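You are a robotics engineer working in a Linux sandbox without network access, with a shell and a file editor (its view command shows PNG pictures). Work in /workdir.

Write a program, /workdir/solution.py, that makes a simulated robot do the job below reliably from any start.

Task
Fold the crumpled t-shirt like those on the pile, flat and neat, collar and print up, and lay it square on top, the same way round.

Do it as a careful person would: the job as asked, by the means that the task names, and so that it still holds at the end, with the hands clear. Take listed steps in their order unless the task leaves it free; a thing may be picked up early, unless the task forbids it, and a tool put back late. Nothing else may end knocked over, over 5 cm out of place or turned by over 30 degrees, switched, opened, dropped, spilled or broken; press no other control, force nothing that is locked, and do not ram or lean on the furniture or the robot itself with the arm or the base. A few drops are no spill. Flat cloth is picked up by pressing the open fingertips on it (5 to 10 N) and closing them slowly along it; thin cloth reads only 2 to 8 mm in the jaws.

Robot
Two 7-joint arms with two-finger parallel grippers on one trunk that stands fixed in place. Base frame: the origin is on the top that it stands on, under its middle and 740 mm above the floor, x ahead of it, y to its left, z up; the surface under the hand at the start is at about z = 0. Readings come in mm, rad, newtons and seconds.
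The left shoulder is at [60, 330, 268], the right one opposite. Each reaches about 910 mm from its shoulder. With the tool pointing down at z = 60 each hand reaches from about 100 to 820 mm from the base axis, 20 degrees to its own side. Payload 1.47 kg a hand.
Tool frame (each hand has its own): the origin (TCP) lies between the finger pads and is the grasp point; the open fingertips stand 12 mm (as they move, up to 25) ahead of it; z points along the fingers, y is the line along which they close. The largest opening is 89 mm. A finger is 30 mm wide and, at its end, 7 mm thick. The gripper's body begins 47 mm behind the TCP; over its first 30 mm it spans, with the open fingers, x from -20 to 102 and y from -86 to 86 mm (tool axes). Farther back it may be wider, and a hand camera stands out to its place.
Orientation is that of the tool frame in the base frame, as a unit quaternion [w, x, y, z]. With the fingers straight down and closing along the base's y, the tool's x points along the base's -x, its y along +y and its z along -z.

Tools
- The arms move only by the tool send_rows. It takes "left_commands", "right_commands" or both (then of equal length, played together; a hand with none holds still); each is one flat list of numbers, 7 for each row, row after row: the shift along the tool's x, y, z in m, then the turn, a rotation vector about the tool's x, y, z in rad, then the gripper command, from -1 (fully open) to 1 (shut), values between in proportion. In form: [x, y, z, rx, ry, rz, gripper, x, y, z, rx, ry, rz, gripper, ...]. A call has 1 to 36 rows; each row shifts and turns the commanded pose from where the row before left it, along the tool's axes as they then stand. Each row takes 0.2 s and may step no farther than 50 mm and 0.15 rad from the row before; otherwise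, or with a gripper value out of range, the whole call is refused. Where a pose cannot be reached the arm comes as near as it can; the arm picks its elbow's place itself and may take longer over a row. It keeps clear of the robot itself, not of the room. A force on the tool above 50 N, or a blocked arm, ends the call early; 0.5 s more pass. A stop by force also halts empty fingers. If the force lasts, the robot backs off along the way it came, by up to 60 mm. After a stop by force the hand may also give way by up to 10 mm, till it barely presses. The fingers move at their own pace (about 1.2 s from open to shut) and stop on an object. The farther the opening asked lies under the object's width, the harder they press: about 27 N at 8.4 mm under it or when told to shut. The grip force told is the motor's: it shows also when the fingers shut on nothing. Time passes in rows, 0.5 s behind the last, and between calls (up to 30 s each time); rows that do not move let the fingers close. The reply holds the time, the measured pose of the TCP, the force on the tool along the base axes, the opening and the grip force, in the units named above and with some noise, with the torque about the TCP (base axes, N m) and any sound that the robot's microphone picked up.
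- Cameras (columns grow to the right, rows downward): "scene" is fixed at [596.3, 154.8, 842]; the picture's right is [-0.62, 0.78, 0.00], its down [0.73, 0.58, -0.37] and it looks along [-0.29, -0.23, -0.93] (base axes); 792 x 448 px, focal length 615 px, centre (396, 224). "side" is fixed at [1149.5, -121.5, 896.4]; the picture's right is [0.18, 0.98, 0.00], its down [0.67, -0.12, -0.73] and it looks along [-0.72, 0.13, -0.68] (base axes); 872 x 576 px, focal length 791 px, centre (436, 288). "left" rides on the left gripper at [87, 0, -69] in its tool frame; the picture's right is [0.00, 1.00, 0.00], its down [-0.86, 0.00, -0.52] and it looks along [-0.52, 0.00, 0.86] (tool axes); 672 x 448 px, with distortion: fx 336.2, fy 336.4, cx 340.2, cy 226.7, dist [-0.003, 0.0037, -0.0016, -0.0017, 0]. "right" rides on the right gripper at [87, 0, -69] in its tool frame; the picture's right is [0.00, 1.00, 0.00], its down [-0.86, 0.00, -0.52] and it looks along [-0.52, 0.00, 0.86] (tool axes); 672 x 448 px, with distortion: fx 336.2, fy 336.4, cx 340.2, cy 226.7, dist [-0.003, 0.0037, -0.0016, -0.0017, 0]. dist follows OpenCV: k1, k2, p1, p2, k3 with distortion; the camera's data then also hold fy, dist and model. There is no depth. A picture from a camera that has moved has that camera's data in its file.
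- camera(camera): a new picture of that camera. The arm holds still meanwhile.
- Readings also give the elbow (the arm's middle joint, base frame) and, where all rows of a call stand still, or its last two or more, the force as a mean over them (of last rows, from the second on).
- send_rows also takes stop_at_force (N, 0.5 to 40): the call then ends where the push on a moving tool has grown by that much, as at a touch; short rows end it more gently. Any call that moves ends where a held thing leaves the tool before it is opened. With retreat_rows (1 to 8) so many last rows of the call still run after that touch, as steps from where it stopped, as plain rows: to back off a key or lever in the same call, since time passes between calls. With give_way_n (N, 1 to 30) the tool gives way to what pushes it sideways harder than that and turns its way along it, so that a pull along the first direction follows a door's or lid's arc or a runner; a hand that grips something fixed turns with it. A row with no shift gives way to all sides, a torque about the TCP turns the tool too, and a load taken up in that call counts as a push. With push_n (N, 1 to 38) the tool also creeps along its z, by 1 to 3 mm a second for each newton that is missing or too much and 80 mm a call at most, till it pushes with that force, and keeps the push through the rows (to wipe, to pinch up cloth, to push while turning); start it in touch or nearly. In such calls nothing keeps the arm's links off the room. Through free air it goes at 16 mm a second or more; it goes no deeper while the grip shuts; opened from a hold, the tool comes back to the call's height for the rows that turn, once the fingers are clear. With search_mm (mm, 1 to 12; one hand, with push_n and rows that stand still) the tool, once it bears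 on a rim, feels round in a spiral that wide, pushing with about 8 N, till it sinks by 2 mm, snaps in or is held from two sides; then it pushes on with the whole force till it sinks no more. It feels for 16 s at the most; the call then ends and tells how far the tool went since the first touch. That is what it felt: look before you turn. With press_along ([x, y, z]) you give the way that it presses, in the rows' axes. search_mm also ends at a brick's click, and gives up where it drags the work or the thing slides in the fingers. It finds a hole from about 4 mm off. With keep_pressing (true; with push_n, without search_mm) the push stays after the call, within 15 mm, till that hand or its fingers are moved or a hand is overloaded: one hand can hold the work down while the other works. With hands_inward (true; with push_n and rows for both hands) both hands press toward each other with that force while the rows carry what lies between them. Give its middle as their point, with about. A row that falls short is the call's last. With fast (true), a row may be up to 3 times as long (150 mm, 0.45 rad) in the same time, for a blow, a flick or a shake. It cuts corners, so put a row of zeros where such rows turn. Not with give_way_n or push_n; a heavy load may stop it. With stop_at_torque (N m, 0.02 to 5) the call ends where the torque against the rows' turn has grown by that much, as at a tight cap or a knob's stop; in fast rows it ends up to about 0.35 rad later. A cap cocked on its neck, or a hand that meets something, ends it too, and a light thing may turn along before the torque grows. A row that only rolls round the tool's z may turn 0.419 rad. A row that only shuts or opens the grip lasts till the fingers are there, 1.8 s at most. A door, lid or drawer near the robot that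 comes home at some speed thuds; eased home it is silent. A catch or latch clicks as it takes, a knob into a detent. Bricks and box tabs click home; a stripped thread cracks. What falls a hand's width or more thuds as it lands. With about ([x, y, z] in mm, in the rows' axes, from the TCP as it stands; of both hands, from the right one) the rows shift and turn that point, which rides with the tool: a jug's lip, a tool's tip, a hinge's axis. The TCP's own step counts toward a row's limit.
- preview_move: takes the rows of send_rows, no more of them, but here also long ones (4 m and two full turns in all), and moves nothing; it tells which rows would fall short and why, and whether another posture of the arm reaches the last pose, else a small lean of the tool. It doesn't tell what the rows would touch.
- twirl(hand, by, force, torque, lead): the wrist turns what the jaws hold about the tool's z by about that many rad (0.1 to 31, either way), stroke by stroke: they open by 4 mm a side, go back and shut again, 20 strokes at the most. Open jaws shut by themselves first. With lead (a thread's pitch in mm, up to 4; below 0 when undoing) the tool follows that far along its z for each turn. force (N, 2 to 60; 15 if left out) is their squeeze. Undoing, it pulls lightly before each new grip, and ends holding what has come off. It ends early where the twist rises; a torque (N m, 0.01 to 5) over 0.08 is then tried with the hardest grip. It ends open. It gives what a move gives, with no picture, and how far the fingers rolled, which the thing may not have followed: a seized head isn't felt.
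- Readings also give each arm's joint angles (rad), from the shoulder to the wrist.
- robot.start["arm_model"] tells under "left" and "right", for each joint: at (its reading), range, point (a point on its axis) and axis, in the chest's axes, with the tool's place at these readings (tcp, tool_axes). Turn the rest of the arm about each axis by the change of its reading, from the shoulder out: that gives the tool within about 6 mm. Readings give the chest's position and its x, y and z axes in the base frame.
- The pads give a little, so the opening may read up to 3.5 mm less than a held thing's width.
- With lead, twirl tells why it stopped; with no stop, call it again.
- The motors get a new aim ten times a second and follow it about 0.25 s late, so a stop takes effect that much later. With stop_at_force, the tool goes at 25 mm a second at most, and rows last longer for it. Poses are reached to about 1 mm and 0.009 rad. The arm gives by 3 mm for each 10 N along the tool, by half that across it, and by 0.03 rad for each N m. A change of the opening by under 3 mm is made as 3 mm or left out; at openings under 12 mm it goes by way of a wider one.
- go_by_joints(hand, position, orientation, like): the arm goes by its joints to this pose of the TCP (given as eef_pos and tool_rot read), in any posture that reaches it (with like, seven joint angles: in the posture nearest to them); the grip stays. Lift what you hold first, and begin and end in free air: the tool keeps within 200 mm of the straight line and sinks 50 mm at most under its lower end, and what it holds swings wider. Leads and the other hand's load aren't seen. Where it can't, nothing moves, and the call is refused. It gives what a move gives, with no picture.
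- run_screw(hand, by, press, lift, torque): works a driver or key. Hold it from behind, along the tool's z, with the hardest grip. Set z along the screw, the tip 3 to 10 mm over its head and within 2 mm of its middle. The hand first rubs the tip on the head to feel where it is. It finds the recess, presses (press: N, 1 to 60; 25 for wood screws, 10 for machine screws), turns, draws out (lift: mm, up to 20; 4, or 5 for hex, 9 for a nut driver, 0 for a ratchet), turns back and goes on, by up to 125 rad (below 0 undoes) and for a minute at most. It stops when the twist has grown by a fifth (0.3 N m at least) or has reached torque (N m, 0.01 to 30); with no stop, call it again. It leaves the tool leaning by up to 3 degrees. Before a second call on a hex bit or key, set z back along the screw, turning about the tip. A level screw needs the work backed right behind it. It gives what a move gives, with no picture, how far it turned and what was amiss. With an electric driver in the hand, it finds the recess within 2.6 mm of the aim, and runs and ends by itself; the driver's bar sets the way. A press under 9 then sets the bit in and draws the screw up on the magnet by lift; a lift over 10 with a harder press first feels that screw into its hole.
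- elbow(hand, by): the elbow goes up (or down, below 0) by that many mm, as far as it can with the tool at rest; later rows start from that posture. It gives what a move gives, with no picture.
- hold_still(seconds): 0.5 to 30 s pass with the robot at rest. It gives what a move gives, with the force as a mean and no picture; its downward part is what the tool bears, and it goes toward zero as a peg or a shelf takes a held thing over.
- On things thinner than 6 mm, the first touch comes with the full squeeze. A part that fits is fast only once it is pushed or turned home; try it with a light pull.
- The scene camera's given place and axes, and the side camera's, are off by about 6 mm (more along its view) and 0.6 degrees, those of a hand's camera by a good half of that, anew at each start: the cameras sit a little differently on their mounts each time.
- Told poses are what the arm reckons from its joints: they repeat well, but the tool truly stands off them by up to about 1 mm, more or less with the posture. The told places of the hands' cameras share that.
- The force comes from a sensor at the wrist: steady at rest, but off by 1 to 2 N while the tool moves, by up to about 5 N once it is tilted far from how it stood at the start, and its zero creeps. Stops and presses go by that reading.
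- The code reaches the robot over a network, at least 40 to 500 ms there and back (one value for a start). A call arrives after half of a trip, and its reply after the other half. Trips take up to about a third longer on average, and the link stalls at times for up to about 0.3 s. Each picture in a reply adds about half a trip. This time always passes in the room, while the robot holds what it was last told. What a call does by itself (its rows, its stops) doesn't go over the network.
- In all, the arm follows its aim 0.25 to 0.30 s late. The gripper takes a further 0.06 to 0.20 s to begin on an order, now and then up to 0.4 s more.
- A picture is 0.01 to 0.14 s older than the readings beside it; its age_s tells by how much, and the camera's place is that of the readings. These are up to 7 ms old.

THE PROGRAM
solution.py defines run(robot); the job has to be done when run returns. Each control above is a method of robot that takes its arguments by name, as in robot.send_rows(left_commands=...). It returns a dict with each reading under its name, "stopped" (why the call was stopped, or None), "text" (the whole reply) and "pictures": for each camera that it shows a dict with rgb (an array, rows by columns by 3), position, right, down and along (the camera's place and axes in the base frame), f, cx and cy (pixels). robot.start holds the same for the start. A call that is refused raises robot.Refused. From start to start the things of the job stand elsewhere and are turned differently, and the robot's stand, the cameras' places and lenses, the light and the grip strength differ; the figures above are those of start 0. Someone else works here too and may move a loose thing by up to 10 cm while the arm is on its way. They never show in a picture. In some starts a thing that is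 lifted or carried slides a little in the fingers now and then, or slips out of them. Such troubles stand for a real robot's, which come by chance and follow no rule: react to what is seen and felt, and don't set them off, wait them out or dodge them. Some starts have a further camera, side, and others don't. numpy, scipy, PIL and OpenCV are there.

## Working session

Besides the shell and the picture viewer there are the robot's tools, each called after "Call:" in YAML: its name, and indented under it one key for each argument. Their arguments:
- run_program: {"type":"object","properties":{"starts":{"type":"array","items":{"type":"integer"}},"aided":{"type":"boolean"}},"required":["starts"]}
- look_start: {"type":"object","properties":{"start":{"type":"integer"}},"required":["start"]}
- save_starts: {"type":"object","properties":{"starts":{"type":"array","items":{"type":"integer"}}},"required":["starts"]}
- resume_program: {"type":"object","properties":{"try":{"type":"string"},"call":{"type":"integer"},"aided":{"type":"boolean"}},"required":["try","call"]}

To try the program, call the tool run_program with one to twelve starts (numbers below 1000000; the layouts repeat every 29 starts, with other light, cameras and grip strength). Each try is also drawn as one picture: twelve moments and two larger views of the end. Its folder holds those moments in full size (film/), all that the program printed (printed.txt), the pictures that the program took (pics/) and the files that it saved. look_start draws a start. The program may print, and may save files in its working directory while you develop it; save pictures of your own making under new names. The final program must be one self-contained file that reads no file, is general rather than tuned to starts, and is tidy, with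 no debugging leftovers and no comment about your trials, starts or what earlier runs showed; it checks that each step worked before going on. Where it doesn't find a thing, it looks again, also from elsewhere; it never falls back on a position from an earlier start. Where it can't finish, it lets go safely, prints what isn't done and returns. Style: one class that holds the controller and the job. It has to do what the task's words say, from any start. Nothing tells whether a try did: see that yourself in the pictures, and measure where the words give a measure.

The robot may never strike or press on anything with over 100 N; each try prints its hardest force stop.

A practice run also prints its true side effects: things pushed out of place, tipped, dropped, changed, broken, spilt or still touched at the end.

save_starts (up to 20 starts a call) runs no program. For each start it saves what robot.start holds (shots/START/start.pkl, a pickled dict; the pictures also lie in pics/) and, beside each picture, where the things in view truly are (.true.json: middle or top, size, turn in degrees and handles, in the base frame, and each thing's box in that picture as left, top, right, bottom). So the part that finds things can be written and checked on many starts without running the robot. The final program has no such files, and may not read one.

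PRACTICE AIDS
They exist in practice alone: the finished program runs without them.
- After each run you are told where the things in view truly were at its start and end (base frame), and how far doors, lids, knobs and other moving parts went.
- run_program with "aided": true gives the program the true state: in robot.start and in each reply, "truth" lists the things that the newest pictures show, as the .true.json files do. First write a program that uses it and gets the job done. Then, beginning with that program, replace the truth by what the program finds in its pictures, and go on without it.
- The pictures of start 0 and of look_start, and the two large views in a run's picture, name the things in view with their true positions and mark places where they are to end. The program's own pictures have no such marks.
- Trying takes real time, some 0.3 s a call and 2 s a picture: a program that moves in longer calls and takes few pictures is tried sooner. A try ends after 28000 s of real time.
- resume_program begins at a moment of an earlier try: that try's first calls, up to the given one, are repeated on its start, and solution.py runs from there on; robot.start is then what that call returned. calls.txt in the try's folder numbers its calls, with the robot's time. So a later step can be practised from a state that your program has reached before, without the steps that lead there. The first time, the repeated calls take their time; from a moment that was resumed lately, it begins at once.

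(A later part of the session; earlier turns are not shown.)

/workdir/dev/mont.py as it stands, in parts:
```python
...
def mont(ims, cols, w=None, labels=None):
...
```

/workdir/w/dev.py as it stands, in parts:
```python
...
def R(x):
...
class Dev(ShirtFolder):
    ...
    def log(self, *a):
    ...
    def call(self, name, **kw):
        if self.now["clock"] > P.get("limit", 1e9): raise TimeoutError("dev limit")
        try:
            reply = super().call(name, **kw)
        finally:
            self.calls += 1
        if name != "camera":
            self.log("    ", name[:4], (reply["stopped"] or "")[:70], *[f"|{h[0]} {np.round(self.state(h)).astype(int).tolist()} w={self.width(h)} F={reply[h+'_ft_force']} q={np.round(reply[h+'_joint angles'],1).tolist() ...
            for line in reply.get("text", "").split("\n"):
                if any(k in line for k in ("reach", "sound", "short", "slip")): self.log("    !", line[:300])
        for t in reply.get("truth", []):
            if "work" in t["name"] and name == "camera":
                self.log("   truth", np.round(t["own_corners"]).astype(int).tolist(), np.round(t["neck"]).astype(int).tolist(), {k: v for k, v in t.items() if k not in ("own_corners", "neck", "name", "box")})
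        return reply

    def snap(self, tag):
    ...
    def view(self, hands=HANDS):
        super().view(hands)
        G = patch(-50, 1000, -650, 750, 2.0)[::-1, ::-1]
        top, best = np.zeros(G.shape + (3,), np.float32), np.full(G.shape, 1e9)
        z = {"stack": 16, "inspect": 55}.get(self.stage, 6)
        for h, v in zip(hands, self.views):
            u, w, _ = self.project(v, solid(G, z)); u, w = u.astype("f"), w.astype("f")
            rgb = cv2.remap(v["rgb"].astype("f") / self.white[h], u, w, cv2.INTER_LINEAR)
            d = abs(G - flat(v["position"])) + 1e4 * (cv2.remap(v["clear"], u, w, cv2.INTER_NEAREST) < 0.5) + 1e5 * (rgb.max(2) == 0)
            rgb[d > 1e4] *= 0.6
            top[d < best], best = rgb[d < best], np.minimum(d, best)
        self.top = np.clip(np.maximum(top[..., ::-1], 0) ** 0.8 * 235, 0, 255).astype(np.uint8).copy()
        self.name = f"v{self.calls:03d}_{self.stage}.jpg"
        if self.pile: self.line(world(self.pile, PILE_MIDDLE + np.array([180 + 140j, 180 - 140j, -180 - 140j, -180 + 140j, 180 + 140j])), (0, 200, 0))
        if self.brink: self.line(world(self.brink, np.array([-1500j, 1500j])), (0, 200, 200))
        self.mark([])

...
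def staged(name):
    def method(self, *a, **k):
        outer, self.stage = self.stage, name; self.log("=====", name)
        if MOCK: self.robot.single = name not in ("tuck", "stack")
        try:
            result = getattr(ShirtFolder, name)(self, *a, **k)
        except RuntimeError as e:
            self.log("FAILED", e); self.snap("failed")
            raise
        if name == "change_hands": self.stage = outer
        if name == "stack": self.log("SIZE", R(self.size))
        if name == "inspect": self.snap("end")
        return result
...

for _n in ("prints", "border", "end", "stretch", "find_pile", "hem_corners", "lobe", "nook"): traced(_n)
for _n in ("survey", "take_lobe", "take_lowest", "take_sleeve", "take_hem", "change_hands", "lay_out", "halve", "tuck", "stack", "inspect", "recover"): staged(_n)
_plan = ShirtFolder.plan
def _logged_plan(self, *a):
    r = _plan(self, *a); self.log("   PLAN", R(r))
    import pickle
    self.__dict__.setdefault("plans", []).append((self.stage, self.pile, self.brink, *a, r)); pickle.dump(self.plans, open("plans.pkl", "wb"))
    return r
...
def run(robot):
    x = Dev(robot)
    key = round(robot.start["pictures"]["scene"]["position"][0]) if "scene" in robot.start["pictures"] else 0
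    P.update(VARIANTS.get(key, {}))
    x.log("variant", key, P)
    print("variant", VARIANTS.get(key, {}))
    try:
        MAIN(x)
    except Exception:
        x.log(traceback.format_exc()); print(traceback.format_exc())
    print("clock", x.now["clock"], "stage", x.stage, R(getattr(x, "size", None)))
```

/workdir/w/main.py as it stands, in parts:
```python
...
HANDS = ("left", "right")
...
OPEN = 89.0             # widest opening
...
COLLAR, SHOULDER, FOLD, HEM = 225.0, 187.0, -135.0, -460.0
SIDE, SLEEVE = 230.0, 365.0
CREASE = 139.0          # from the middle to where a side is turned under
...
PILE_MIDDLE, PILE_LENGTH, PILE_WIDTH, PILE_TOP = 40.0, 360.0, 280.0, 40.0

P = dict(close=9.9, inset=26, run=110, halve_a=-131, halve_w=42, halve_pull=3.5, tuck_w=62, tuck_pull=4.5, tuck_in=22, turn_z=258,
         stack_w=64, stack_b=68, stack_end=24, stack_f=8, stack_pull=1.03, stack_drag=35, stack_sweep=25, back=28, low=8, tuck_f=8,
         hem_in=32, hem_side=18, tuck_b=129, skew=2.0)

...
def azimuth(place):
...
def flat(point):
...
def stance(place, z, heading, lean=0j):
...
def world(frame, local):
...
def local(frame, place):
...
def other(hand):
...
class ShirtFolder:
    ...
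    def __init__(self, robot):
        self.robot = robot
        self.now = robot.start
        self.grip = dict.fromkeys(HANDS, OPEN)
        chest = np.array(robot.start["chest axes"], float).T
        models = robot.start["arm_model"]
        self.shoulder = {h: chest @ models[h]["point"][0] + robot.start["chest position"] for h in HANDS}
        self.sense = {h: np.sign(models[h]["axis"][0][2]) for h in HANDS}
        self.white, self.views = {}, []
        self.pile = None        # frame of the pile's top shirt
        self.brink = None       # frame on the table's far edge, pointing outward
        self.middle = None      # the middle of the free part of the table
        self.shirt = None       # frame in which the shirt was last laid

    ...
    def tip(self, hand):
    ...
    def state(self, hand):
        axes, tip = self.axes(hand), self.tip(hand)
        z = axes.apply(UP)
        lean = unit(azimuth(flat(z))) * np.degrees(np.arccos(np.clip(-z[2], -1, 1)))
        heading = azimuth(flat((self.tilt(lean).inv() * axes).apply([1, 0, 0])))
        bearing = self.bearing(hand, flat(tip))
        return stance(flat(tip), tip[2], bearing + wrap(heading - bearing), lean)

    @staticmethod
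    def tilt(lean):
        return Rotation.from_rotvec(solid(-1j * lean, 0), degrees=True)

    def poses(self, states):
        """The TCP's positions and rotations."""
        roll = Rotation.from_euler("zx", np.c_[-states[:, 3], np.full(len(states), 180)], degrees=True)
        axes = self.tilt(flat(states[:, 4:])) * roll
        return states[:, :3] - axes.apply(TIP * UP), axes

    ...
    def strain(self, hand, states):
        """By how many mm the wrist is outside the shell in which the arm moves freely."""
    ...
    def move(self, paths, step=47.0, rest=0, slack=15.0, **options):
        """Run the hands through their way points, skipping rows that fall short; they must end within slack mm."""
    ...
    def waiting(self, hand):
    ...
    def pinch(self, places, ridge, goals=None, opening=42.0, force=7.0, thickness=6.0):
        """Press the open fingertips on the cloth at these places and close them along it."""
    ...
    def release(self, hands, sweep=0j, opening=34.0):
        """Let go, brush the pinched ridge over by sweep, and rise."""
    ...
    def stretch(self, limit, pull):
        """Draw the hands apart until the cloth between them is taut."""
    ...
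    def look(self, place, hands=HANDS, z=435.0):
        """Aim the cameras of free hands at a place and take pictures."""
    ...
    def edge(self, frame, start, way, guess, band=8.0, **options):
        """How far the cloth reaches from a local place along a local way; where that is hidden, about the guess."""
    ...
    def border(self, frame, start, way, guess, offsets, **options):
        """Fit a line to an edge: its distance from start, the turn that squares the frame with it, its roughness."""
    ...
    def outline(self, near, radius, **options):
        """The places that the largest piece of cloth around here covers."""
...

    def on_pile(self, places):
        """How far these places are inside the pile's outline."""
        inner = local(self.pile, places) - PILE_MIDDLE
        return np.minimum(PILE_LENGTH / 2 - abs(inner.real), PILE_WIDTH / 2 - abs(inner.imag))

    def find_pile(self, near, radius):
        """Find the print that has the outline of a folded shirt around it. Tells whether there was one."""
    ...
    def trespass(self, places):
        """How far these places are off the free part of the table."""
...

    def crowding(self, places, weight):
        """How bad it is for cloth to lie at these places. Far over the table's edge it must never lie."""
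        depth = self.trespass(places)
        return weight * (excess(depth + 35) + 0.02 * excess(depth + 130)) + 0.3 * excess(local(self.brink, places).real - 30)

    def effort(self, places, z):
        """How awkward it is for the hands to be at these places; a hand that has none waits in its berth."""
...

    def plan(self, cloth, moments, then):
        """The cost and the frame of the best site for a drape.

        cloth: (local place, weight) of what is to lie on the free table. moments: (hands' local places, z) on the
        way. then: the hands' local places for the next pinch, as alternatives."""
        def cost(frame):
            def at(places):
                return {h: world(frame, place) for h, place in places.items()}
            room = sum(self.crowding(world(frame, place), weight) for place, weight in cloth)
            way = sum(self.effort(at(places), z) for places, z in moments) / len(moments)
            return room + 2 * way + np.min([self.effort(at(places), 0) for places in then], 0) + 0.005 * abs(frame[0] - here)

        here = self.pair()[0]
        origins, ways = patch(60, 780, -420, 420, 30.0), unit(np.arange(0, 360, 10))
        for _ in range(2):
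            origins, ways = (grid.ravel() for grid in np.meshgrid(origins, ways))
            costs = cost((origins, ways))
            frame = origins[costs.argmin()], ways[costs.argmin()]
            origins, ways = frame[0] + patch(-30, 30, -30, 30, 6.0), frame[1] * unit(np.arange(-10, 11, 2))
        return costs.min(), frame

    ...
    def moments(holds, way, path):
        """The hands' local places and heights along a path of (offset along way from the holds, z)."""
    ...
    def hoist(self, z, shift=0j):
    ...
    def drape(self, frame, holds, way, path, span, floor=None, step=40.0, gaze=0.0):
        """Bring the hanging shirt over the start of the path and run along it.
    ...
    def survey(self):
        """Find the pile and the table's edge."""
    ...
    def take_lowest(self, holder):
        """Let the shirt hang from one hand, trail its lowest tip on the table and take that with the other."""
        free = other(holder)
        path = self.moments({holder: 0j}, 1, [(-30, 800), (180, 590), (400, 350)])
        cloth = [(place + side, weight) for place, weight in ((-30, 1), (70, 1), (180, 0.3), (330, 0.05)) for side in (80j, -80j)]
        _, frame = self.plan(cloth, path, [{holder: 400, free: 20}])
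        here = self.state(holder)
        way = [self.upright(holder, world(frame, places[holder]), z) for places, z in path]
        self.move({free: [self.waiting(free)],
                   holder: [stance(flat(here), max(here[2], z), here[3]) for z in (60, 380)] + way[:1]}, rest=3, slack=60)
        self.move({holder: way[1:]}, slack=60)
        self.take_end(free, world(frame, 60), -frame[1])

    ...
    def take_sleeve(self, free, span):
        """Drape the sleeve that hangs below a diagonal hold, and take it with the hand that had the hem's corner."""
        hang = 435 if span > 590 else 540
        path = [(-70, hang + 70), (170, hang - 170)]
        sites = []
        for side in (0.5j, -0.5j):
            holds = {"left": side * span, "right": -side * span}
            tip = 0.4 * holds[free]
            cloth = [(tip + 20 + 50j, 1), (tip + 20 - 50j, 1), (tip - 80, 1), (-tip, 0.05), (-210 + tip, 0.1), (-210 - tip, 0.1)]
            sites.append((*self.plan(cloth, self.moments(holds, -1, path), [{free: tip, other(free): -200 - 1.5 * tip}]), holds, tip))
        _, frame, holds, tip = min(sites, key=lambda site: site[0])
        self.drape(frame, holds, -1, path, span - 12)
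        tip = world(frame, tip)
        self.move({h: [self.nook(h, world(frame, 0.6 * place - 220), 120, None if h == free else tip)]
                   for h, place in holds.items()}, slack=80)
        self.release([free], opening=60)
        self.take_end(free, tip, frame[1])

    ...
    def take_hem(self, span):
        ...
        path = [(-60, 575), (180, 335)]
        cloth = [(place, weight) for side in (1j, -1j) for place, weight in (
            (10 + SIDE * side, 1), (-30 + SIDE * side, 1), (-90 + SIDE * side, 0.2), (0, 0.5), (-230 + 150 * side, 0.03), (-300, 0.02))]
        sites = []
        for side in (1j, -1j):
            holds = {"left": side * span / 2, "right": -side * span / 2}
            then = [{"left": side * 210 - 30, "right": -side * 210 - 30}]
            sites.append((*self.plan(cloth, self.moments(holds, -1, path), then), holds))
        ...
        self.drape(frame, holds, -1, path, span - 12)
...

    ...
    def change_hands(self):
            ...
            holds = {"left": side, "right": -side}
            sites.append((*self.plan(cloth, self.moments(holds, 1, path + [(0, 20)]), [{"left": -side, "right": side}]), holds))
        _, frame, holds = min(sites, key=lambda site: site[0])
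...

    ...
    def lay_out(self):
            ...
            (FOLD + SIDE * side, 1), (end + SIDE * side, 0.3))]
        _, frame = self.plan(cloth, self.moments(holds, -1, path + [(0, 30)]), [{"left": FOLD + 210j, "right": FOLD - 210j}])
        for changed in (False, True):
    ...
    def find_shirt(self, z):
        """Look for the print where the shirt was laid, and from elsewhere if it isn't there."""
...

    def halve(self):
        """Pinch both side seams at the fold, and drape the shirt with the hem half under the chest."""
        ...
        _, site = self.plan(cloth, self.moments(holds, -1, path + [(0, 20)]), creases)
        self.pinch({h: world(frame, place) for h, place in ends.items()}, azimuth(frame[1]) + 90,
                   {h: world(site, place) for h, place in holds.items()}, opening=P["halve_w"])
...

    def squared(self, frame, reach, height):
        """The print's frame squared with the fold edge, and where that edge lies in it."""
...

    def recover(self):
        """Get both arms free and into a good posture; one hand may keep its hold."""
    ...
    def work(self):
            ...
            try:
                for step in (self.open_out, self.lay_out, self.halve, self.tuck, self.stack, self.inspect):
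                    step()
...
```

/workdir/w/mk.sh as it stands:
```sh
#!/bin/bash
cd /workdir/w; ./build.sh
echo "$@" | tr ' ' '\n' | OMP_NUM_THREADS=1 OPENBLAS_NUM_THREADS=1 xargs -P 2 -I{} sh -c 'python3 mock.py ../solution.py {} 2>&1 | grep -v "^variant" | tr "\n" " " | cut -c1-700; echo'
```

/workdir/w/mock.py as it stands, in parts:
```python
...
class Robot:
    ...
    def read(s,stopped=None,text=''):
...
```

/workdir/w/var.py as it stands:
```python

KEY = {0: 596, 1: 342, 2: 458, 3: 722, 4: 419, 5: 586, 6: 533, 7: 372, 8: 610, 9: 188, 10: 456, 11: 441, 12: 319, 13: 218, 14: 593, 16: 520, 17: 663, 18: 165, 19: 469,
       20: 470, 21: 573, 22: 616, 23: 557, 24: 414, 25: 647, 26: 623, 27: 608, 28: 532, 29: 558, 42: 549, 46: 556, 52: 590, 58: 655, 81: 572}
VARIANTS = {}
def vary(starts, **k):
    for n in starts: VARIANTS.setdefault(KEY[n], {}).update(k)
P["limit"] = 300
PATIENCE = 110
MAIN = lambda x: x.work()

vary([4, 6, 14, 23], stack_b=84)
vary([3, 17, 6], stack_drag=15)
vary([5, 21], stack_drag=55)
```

View /tmp/b.png

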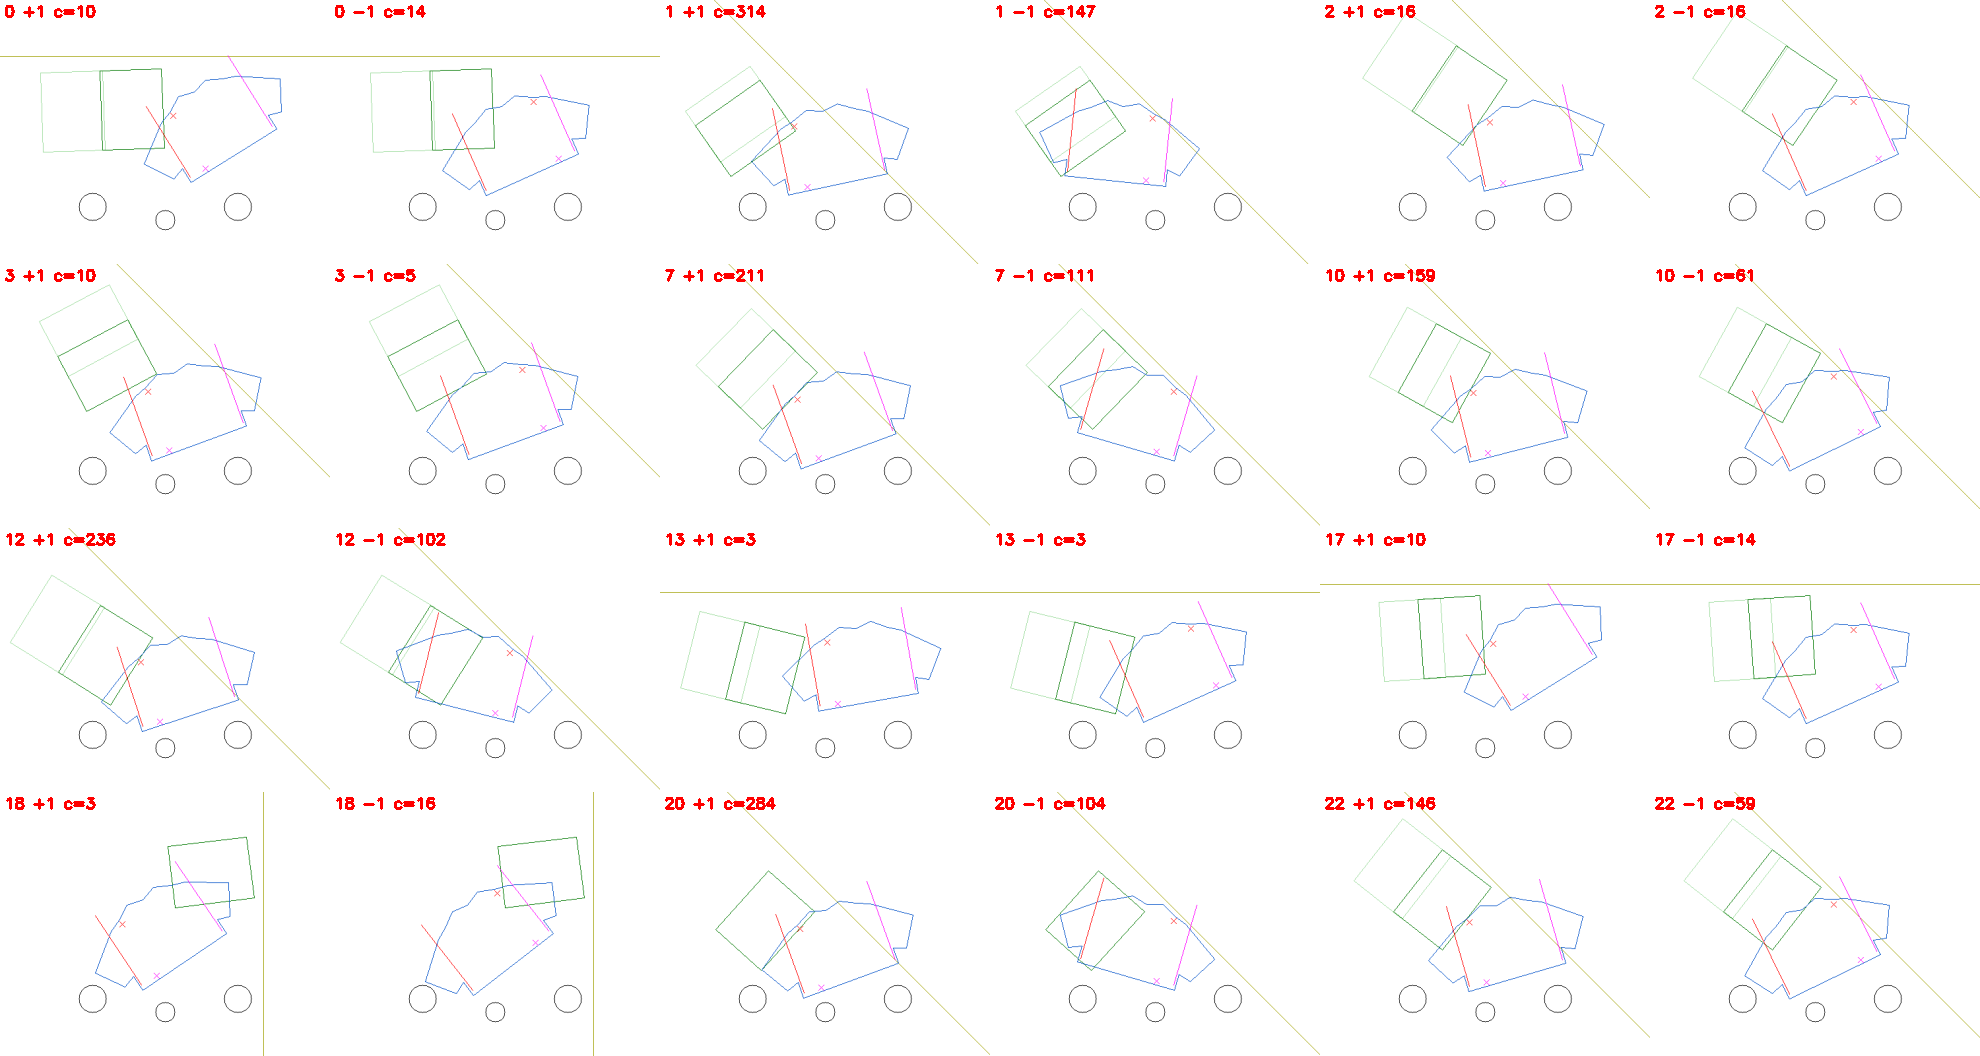

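```bash
cd /workdir; python3 dev/stk.py 018 "stack hang,stack laid,inspect end" 6 330 0 5 14 17 23 21 10 3; cp /tmp/a.png /tmp/c.png; cat > /tmp/insp.py <<'P'
import sys,glob,cv2,numpy as np,re
sys.path.insert(0,'/workdir/dev')
from mont import mont
ims=[];labs=[]
for s in sys.argv[2:]:
    d=f'/workdir/runs/{sys.argv[1]}_start{s}'
    fs=sorted(glob.glob(d+'/pics/*_left.png'))
    im=cv2.imread(fs[-1]); im=np.clip((im/255.)**0.7*255,0,255).astype('uint8'); ims.append(im); labs.append(s)
cv2.imwrite('/tmp/b.png',mont(ims,4,490,labs))
P
python3 /tmp/insp.py 018 0 3 4 5 8 10 12 14 17 21 23
```

```text
(no output)
```

View /tmp/c.png

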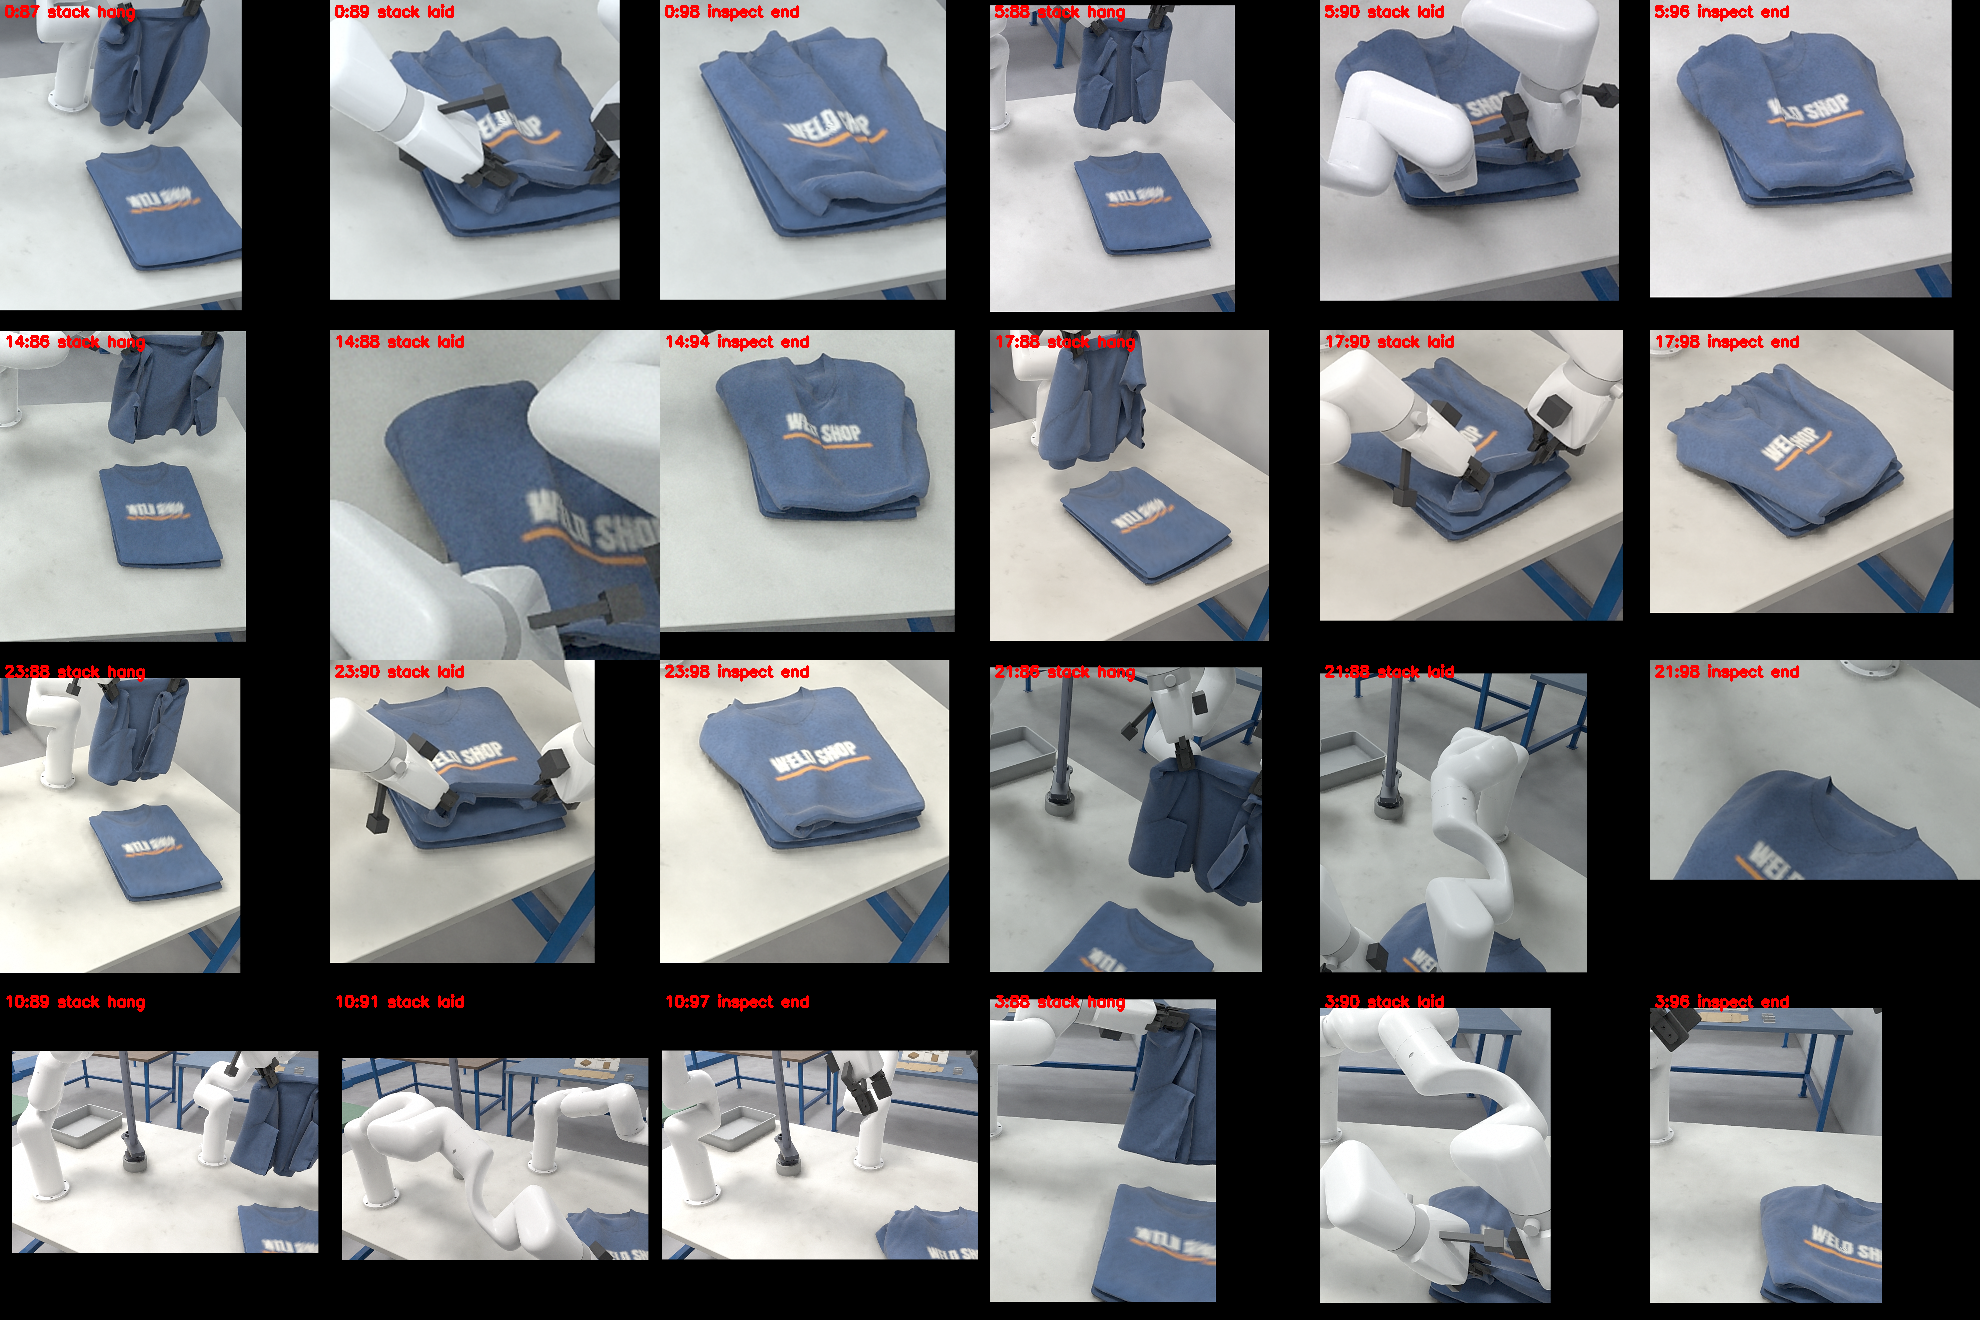

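View /tmp/b.png

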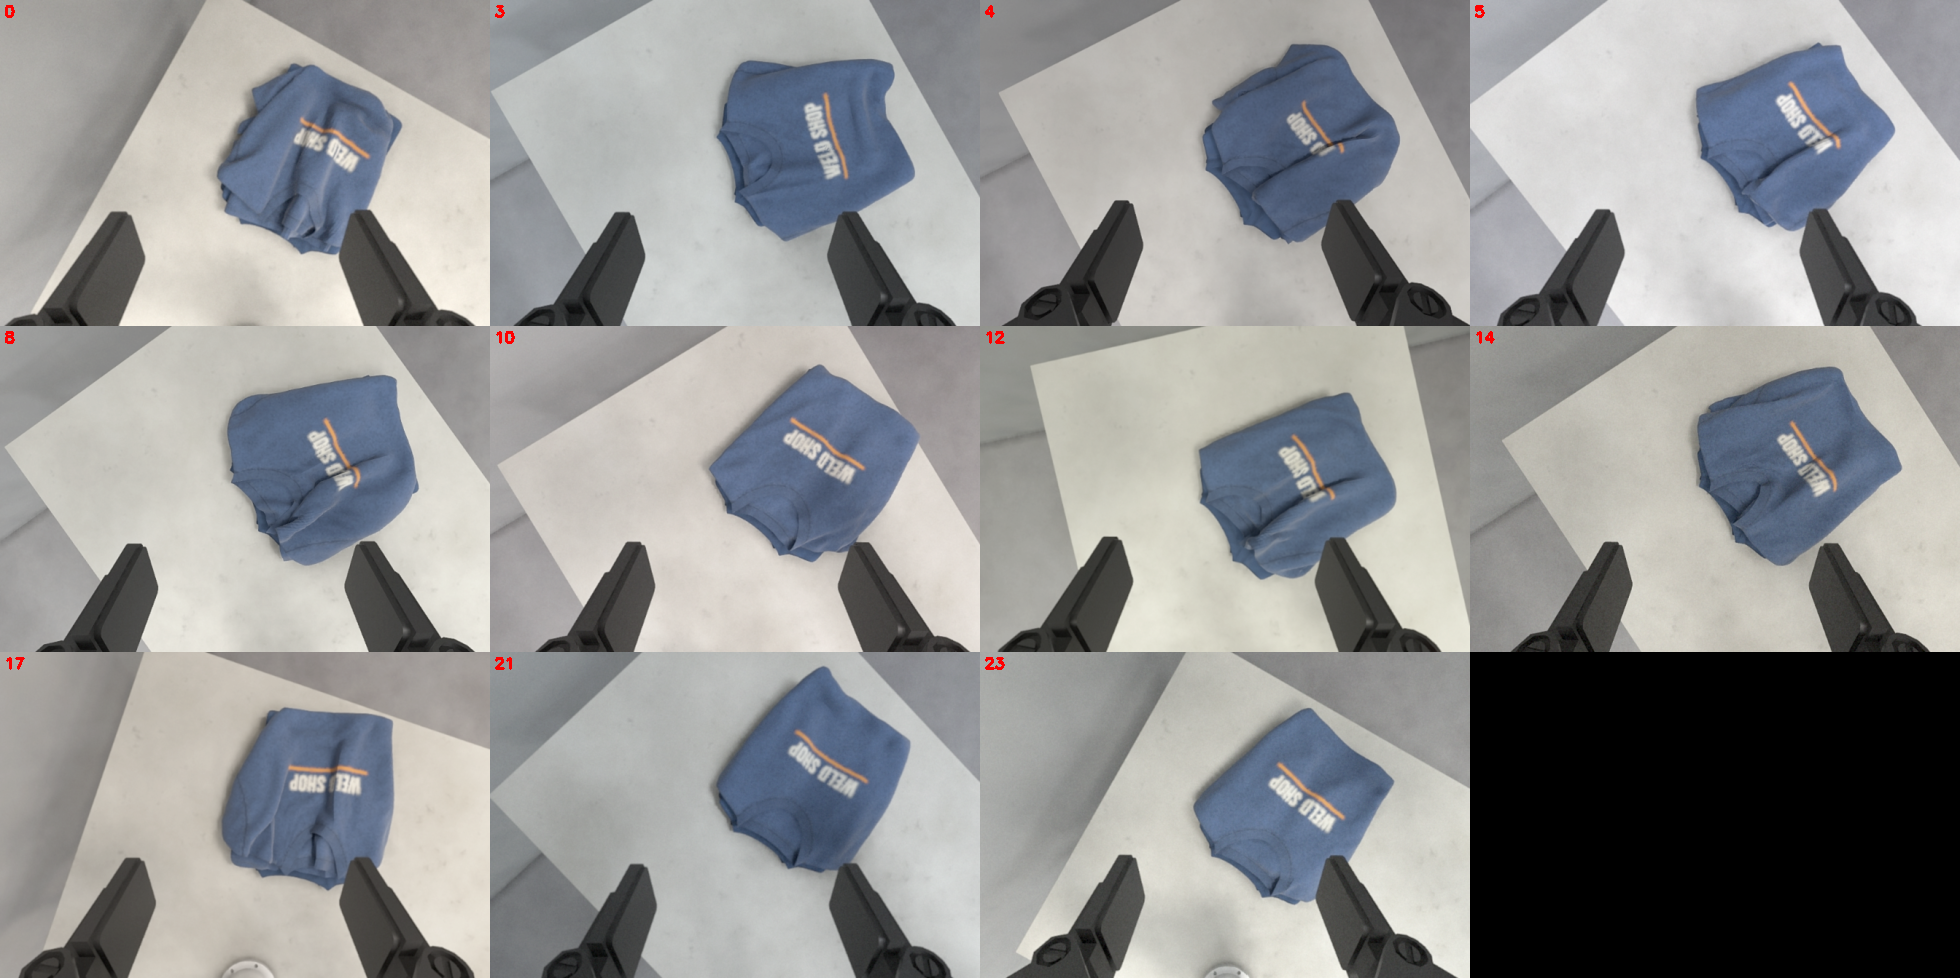

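```bash
cd /workdir/w; python3 - <<'P'
import re
m=open('main.py').read()
def rep(a,b,n=1):
    global m
    assert m.count(a)>=1,a
    m=m.replace(a,b) if n==0 else m.replace(a,b,n)
rep('''stack_w=64, stack_b=68, stack_end=24, stack_f=8, stack_pull=1.03, stack_drag=35, stack_sweep=25, back=28, low=8, tuck_f=8,
         hem_in=32, hem_side=18, tuck_b=129, skew=2.0)''','''back=28, low=8, tuck_f=8,
         hem_in=32, hem_side=18, tuck_b=133, skew=2.0, over=25, centre=11, reach=915, early=0, sweep=25)''')
rep("halve_a=-131","halve_a=-134"); rep("turn_z=258","turn_z=260")
rep('''        self.brink = None       # frame on''','''        self.home = None        # frame from which the pile was drawn in, as long as it is away
        self.brink = None       # frame on''')
rep('''    def on_pile(self, places):
        """How far these places are inside the pile's outline."""
        inner = local(self.pile, places) - PILE_MIDDLE''','''    def on_pile(self, places, frame=None):
        """How far these places are inside the pile's outline."""
        inner = local(frame or self.pile, places) - PILE_MIDDLE''')
rep('''    def crowding(self, places, weight):
        """How bad it is for cloth to lie at these places. Far over the table's edge it must never lie."""
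        depth = self.trespass(places)
''','''    def crowding(self, places, weight, bay=None):
        """How bad it is for cloth to lie at these places. Far over the table's edge it must never lie."""
        depth = np.maximum(self.trespass(places), self.on_pile(places, bay))
''')
rep('''    def plan(self, cloth, moments, then):''','''    def plan(self, cloth, moments, then, bay=None):''')
rep('''way. then: the hands' local places for the next pinch, as alternatives."""''','''way. then: the hands' local places for the next pinch. bay: where the pile is to stand by then."""''')
rep("self.crowding(world(frame, place), weight) for place","self.crowding(world(frame, place), weight, bay) for place")
rep("np.min([self.effort(at(places), 0) for places in then], 0)","self.effort(at(then), 0)")
rep("path, [{holder: 400, free: 20}])","path, {holder: 400, free: 20})")
rep("[{free: tip, other(free): -200 - 1.5 * tip}])","{free: tip, other(free): -200 - 1.5 * tip})")
rep('''then = [{"left": side * 210 - 30, "right": -side * 210 - 30}]''','''then = {"left": side * 210 - 30, "right": -side * 210 - 30}''')
rep('''[{"left": -side, "right": side}])''','''{"left": -side, "right": side})''')
rep('''[{"left": FOLD + 210j, "right": FOLD - 210j}])''','''{"left": FOLD + 210j, "right": FOLD - 210j})''')
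a=m.index("    @staticmethod\n    def crease_ends"); b=m.index("    def halve(self)")
m=m[:a]+m[b:]
a=m.index("        cloth = [(place, weight) for side in (1j, -1j) for place, weight in (\n            (SHOULDER + CREASE * side, 0.3)"); b=m.index("        self.pinch({h: world(frame, place) for h, place in ends.items()}, azimuth(frame[1]) + 90,")
m=m[:a]+'''        crease = {"left": SHOULDER - P["tuck_in"] + 1j * CREASE, "right": FOLD + 18 + 1j * CREASE}
        cloth = [(crease["left"], 1), (40 + 1j * CREASE, 1), (crease["right"], 1), (FOLD + 1j * SIDE, 0.2), (50 + 300j, 0.02),
                 (COLLAR, 0.05), (40, 0.3), (FOLD, 0.3), (FOLD - 1j * CREASE, 0.05), (FOLD - 200j, 0.02), (SHOULDER - 1j * CREASE, 0.02),
                 (50 - 230j, 0.005)]
        _, site = self.plan(cloth, self.moments(holds, -1, path + [(0, 20)]), crease, self.bay())
'''+m[b:]
a=m.index("    def squared(self"); b=m.index("    def recover(self)")
m=m[:a]+'''    def bay(self):
        """Where the pile has to stand for the right hand to reach across it: as little toward that hand as will do."""
        shifts = 1j * np.arange(0.0, 400.0, 5.0)
        farthest = complex(FOLD + 18, P["centre"] - CREASE - 10 - P["over"])
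        reach = abs(world(self.pile, shifts + farthest) - flat(self.shoulder["right"]))
        return world(self.pile, shifts[np.argmax(reach < P["reach"])]), self.pile[1]

    def behind(self, frame, side, gap):
        """The state in which the open left hand stands beside a pile, both fingertips this far from that side."""
        out, leans = frame[1] * side, np.array([0, -8, 8, 16, 24, 32, 40])
        place = world(frame, PILE_MIDDLE + side * (PILE_WIDTH / 2 + 18 + gap + 0.8 * np.maximum(leans, 0)))
        options = stance(place, 0.3 * abs(leans) - 4, azimuth(out), leans * out)
        return options[np.argmin(self.strain("left", options) + 0.1 * abs(leans))]

    def shove(self, goal):
        """Slide the pile sideways to this frame with the left hand's fingertips."""
        side = -1j * np.sign(local(self.pile, goal[0]).imag)
        start, end, clear = self.behind(self.pile, side, 25), self.behind(goal, side, 0), self.behind(goal, side, 25)
        self.grip["left"] = OPEN
        self.move({"left": [start + stance(0j, rise, 0) for rise in (160, 60)], "right": [self.waiting("right")]}, slack=40)
        self.move({"left": [start]}, stop_at_force=8)
        if self.tip("left")[2] > start[2] + 7:
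            raise RuntimeError("the fingers don't get down beside the pile")
        self.move({"left": [end]}, step=25)
        self.move({"left": [clear, clear + stance(0j, 130, 0)]}, slack=40)
        self.pile = goal

    def draw_pile(self):
        """Slide the pile as far toward the right hand as that needs."""
        for _ in range(3):
            self.look(world(self.pile, PILE_MIDDLE), ["left"])
            if not self.find_pile(self.pile[0], 160):
                self.survey()
            bay = self.bay()
            if abs(bay[0] - self.pile[0]) < 11:
                return
            self.home = self.home or self.pile
            self.shove(bay)
        raise RuntimeError("the pile doesn't come within reach")

    def return_pile(self):
        """Slide the pile back to where it stood."""
        if self.home:
            self.shove(self.home)
            self.home = None

    def squared(self, frame):
        """The print's frame squared with the fold edge, and where that edge lies in it."""
        distance, turn, _ = self.border(frame, 0j, -1, -FOLD, np.linspace(-170, 130, 9), height=10)
        if abs(azimuth(turn)) > 12 or abs(distance + FOLD) > 35:
            raise RuntimeError("the fold doesn't lie square under the print")
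        return (frame[0], frame[1] * turn), -distance

    def tuck(self):
        """Hang the halved shirt from one crease, lay its other side on the pile first and the rest back over that."""
        frame, fold = self.squared(self.find_shirt(10))
        lip = P["tuck_w"] / 2 - 3
        hang, turn_z = SLEEVE + P["tuck_b"] - lip, P["turn_z"]
        far = lip - 2 * CREASE - 4
        path = [(offset, z + PILE_TOP) for offset, z in (
            (far + hang - turn_z + 25, hang + 35), (far + 85 - P["over"], turn_z + 95), (far - P["over"], turn_z + 20),
            (far + 25 - P["over"], turn_z), (far + 45, turn_z - 35), (-35, 70))]
        shoulder = min(self.edge(frame, 1j * CREASE, 1, SHOULDER, height=10), SHOULDER + 10, 2 * fold - HEM + 5)
        ends = {"left": complex(shoulder - P["tuck_in"], P["tuck_b"]), "right": complex(fold + 18, P["tuck_b"])}
        holds = {h: end - 1j * (lip + 4) for h, end in ends.items()}
        site = world(self.pile, complex(PILE_MIDDLE - (fold + COLLAR - 12) / 2, P["centre"])), self.pile[1]
        self.pinch({h: world(frame, end) for h, end in ends.items()}, azimuth(frame[1]),
                   {h: world(site, place) for h, place in holds.items()}, opening=P["tuck_w"], force=P["tuck_f"], thickness=12)
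        self.hoist(200, -70j * frame[1])
        span = self.stretch(abs(ends["left"] - ends["right"]) * 1.1, P["tuck_pull"]) - 4
        self.drape(site, holds, 1j, path, span, floor=PILE_TOP + 8, step=30)
        self.release(HANDS, 1j * P["sweep"] * site[1])

    def inspect(self):
        self.look(world(self.pile, PILE_MIDDLE))

'''+m[b:]
rep('''for step in (self.open_out, self.lay_out, self.halve, self.tuck, self.stack, self.inspect):''','''for step in (self.draw_pile, self.open_out, self.lay_out, self.halve, self.draw_pile, self.tuck, self.inspect,
                             self.return_pile)[1 - P["early"]:]:''')
open('main.py','w').write(m)

d=open('dev.py').read()
d=d.replace('''            if "work" in t["name"] and name == "camera":''','''            if "folded" in t["name"] and name == "camera" and self.stage in ("draw_pile", "return_pile", "inspect", "test"):
                self.log("   pile", {k: v for k, v in t.items() if k not in ("box",)})
            if "work" in t["name"] and name == "camera":''')
d=d.replace('''{"stack": 16, "inspect": 55}''','''{"draw_pile": 40, "test": 40, "inspect": 55}''')
d=d.replace('''        if name == "stack": self.log("SIZE", R(self.size))\n''','''        if name in ("draw_pile", "return_pile"): self.snap("end")\n''')
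d=d.replace('"tuck", "stack", "inspect", "recover")','"tuck", "draw_pile", "return_pile", "inspect", "recover")')
d=d.replace('"lobe", "nook")','"lobe", "nook", "bay")')
d=d.replace("append((self.stage, self.pile, self.brink, *a, r))","append((self.stage, a[3] if len(a) > 3 else self.pile, self.brink, *a[:2], [a[2]], r))")
d=d.replace(''', R(getattr(x, "size", None)))''',')')
open('dev.py','w').write(d)
v=open('var.py').read()
v=v[:v.index('MAIN = ')]+'''def MAIN(x):
    x.survey(); x.stage = "test"
    if P.get("away"):
        x.look(world(x.pile, PILE_MIDDLE), ["left"]); x.find_pile(x.pile[0], 160); home = x.pile
        x.shove((world(home, -1j * P["away"]), home[1])); x.look(world(x.pile, PILE_MIDDLE), ["left"]); x.find_pile(x.pile[0], 160); x.snap("away")
        x.shove(home); x.look(world(x.pile, PILE_MIDDLE), ["left"]); x.find_pile(x.pile[0], 160); x.snap("back")
    else:
        x.draw_pile()

vary([23, 25, 21, 14], away=110)
'''
open('var.py','w').write(v)
P
./mk.sh 9 23 12 14; grep -E "send|BAY" mock/9/log.txt | cut -c1-160 | sed -e 's/ q=\[[^]]*\]//g' | tail -12
```

```text
Traceback (most recent call last):   File "../solution.py", line 1143, in run     MAIN(x)     ~~~~^^^   File "../solution.py", line 1162, in MAIN     x.draw_pile()     ~~~~~~~~~~~^^   File "../solution.py", line 1114, in method     result = getattr(ShirtFolder, name)(self, *a, **k)   File "../solution.py", line 933, in draw_pile     self.shove(bay)     ~~~~~~~~~~^^^^^   File "../solution.py", line 919, in shove     self.move({"left": [end]}, step=25)     ~~~~~~~~~^^^^^^^^^^^^^^^^^^^^^^^^^^   File "../solution.py", line 1083, in move     super().move(paths, *a, **k)     ~~~~~~~~~~~~^^^^^^^^^^^^^^^^   File "../solution.py", line 255, in move     raise RuntimeError("a move was stopped: " +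 repl

Traceback (most recent call last):   File "../solution.py", line 1143, in run     MAIN(x)     ~~~~^^^   File "../solution.py", line 1159, in MAIN     x.shove((world(home, -1j * P["away"]), home[1])); x.look(world(x.pile, PILE_MIDDLE), ["left"]); x.find_pile(x.pile[0], 160); x.snap("away")     ~~~~~~~^^^^^^^^^^^^^^^^^^^^^^^^^^^^^^^^^^^^^^^^^   File "../solution.py", line 919, in shove     self.move({"left": [end]}, step=25)     ~~~~~~~~~^^^^^^^^^^^^^^^^^^^^^^^^^^   File "../solution.py", line 1083, in move     super().move(paths, *a, **k)     ~~~~~~~~~~~~^^^^^^^^^^^^^^^^   File "../solution.py", line 255, in move     raise RuntimeError("a move was stopped: " + reply["stopped"]) RuntimeError: 

Traceback (most recent call last):   File "../solution.py", line 1143, in run     MAIN(x)     ~~~~^^^   File "../solution.py", line 1162, in MAIN     x.draw_pile()     ~~~~~~~~~~~^^   File "../solution.py", line 1114, in method     result = getattr(ShirtFolder, name)(self, *a, **k)   File "../solution.py", line 933, in draw_pile     self.shove(bay)     ~~~~~~~~~~^^^^^   File "../solution.py", line 919, in shove     self.move({"left": [end]}, step=25)     ~~~~~~~~~^^^^^^^^^^^^^^^^^^^^^^^^^^   File "../solution.py", line 1083, in move     super().move(paths, *a, **k)     ~~~~~~~~~~~~^^^^^^^^^^^^^^^^   File "../solution.py", line 255, in move     raise RuntimeError("a move was stopped: " + repl

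Traceback (most recent call last):   File "../solution.py", line 1143, in run     MAIN(x)     ~~~~^^^   File "../solution.py", line 1159, in MAIN     x.shove((world(home, -1j * P["away"]), home[1])); x.look(world(x.pile, PILE_MIDDLE), ["left"]); x.find_pile(x.pile[0], 160); x.snap("away")     ~~~~~~~^^^^^^^^^^^^^^^^^^^^^^^^^^^^^^^^^^^^^^^^^   File "../solution.py", line 919, in shove     self.move({"left": [end]}, step=25)     ~~~~~~~~~^^^^^^^^^^^^^^^^^^^^^^^^^^   File "../solution.py", line 1083, in move     super().move(paths, *a, **k)     ~~~~~~~~~~~~^^^^^^^^^^^^^^^^   File "../solution.py", line 255, in move     raise RuntimeError("a move was stopped: " + reply["stopped"]) RuntimeError: 

[5] t=8 w=2      send  |l [641, 356, 435, 3, 31, 1] w=89.0 F=[-0.0, -0.0, 0.0] |r [390, -229, 520, 17, 34, 11] w=89.0 F
[6] t=8 w=2    BAY [(627, 111), '147.0deg']
[7] t=12 w=2      send  |l [858, 539, 68, 57, 33, 37] w=89.0 F=[-0.0, -0.0, 0.0] |r [379, -416, 470, -15, 30, -8] w=89.
[8] t=15 w=2      send  |l [859, 539, 9, 57, 43, 39] w=89.0 F=[-0.0, -0.0, 0.0] |r [379, -416, 470, -15, 30, -8] w=89.0
[9] t=16 w=2      send force |l [818, 477, 6, 57, 33, 30] w=89.0 F=[-0.0, -0.0, 0.0] |r [379, -416, 470, -15, 30, -8] w=
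```

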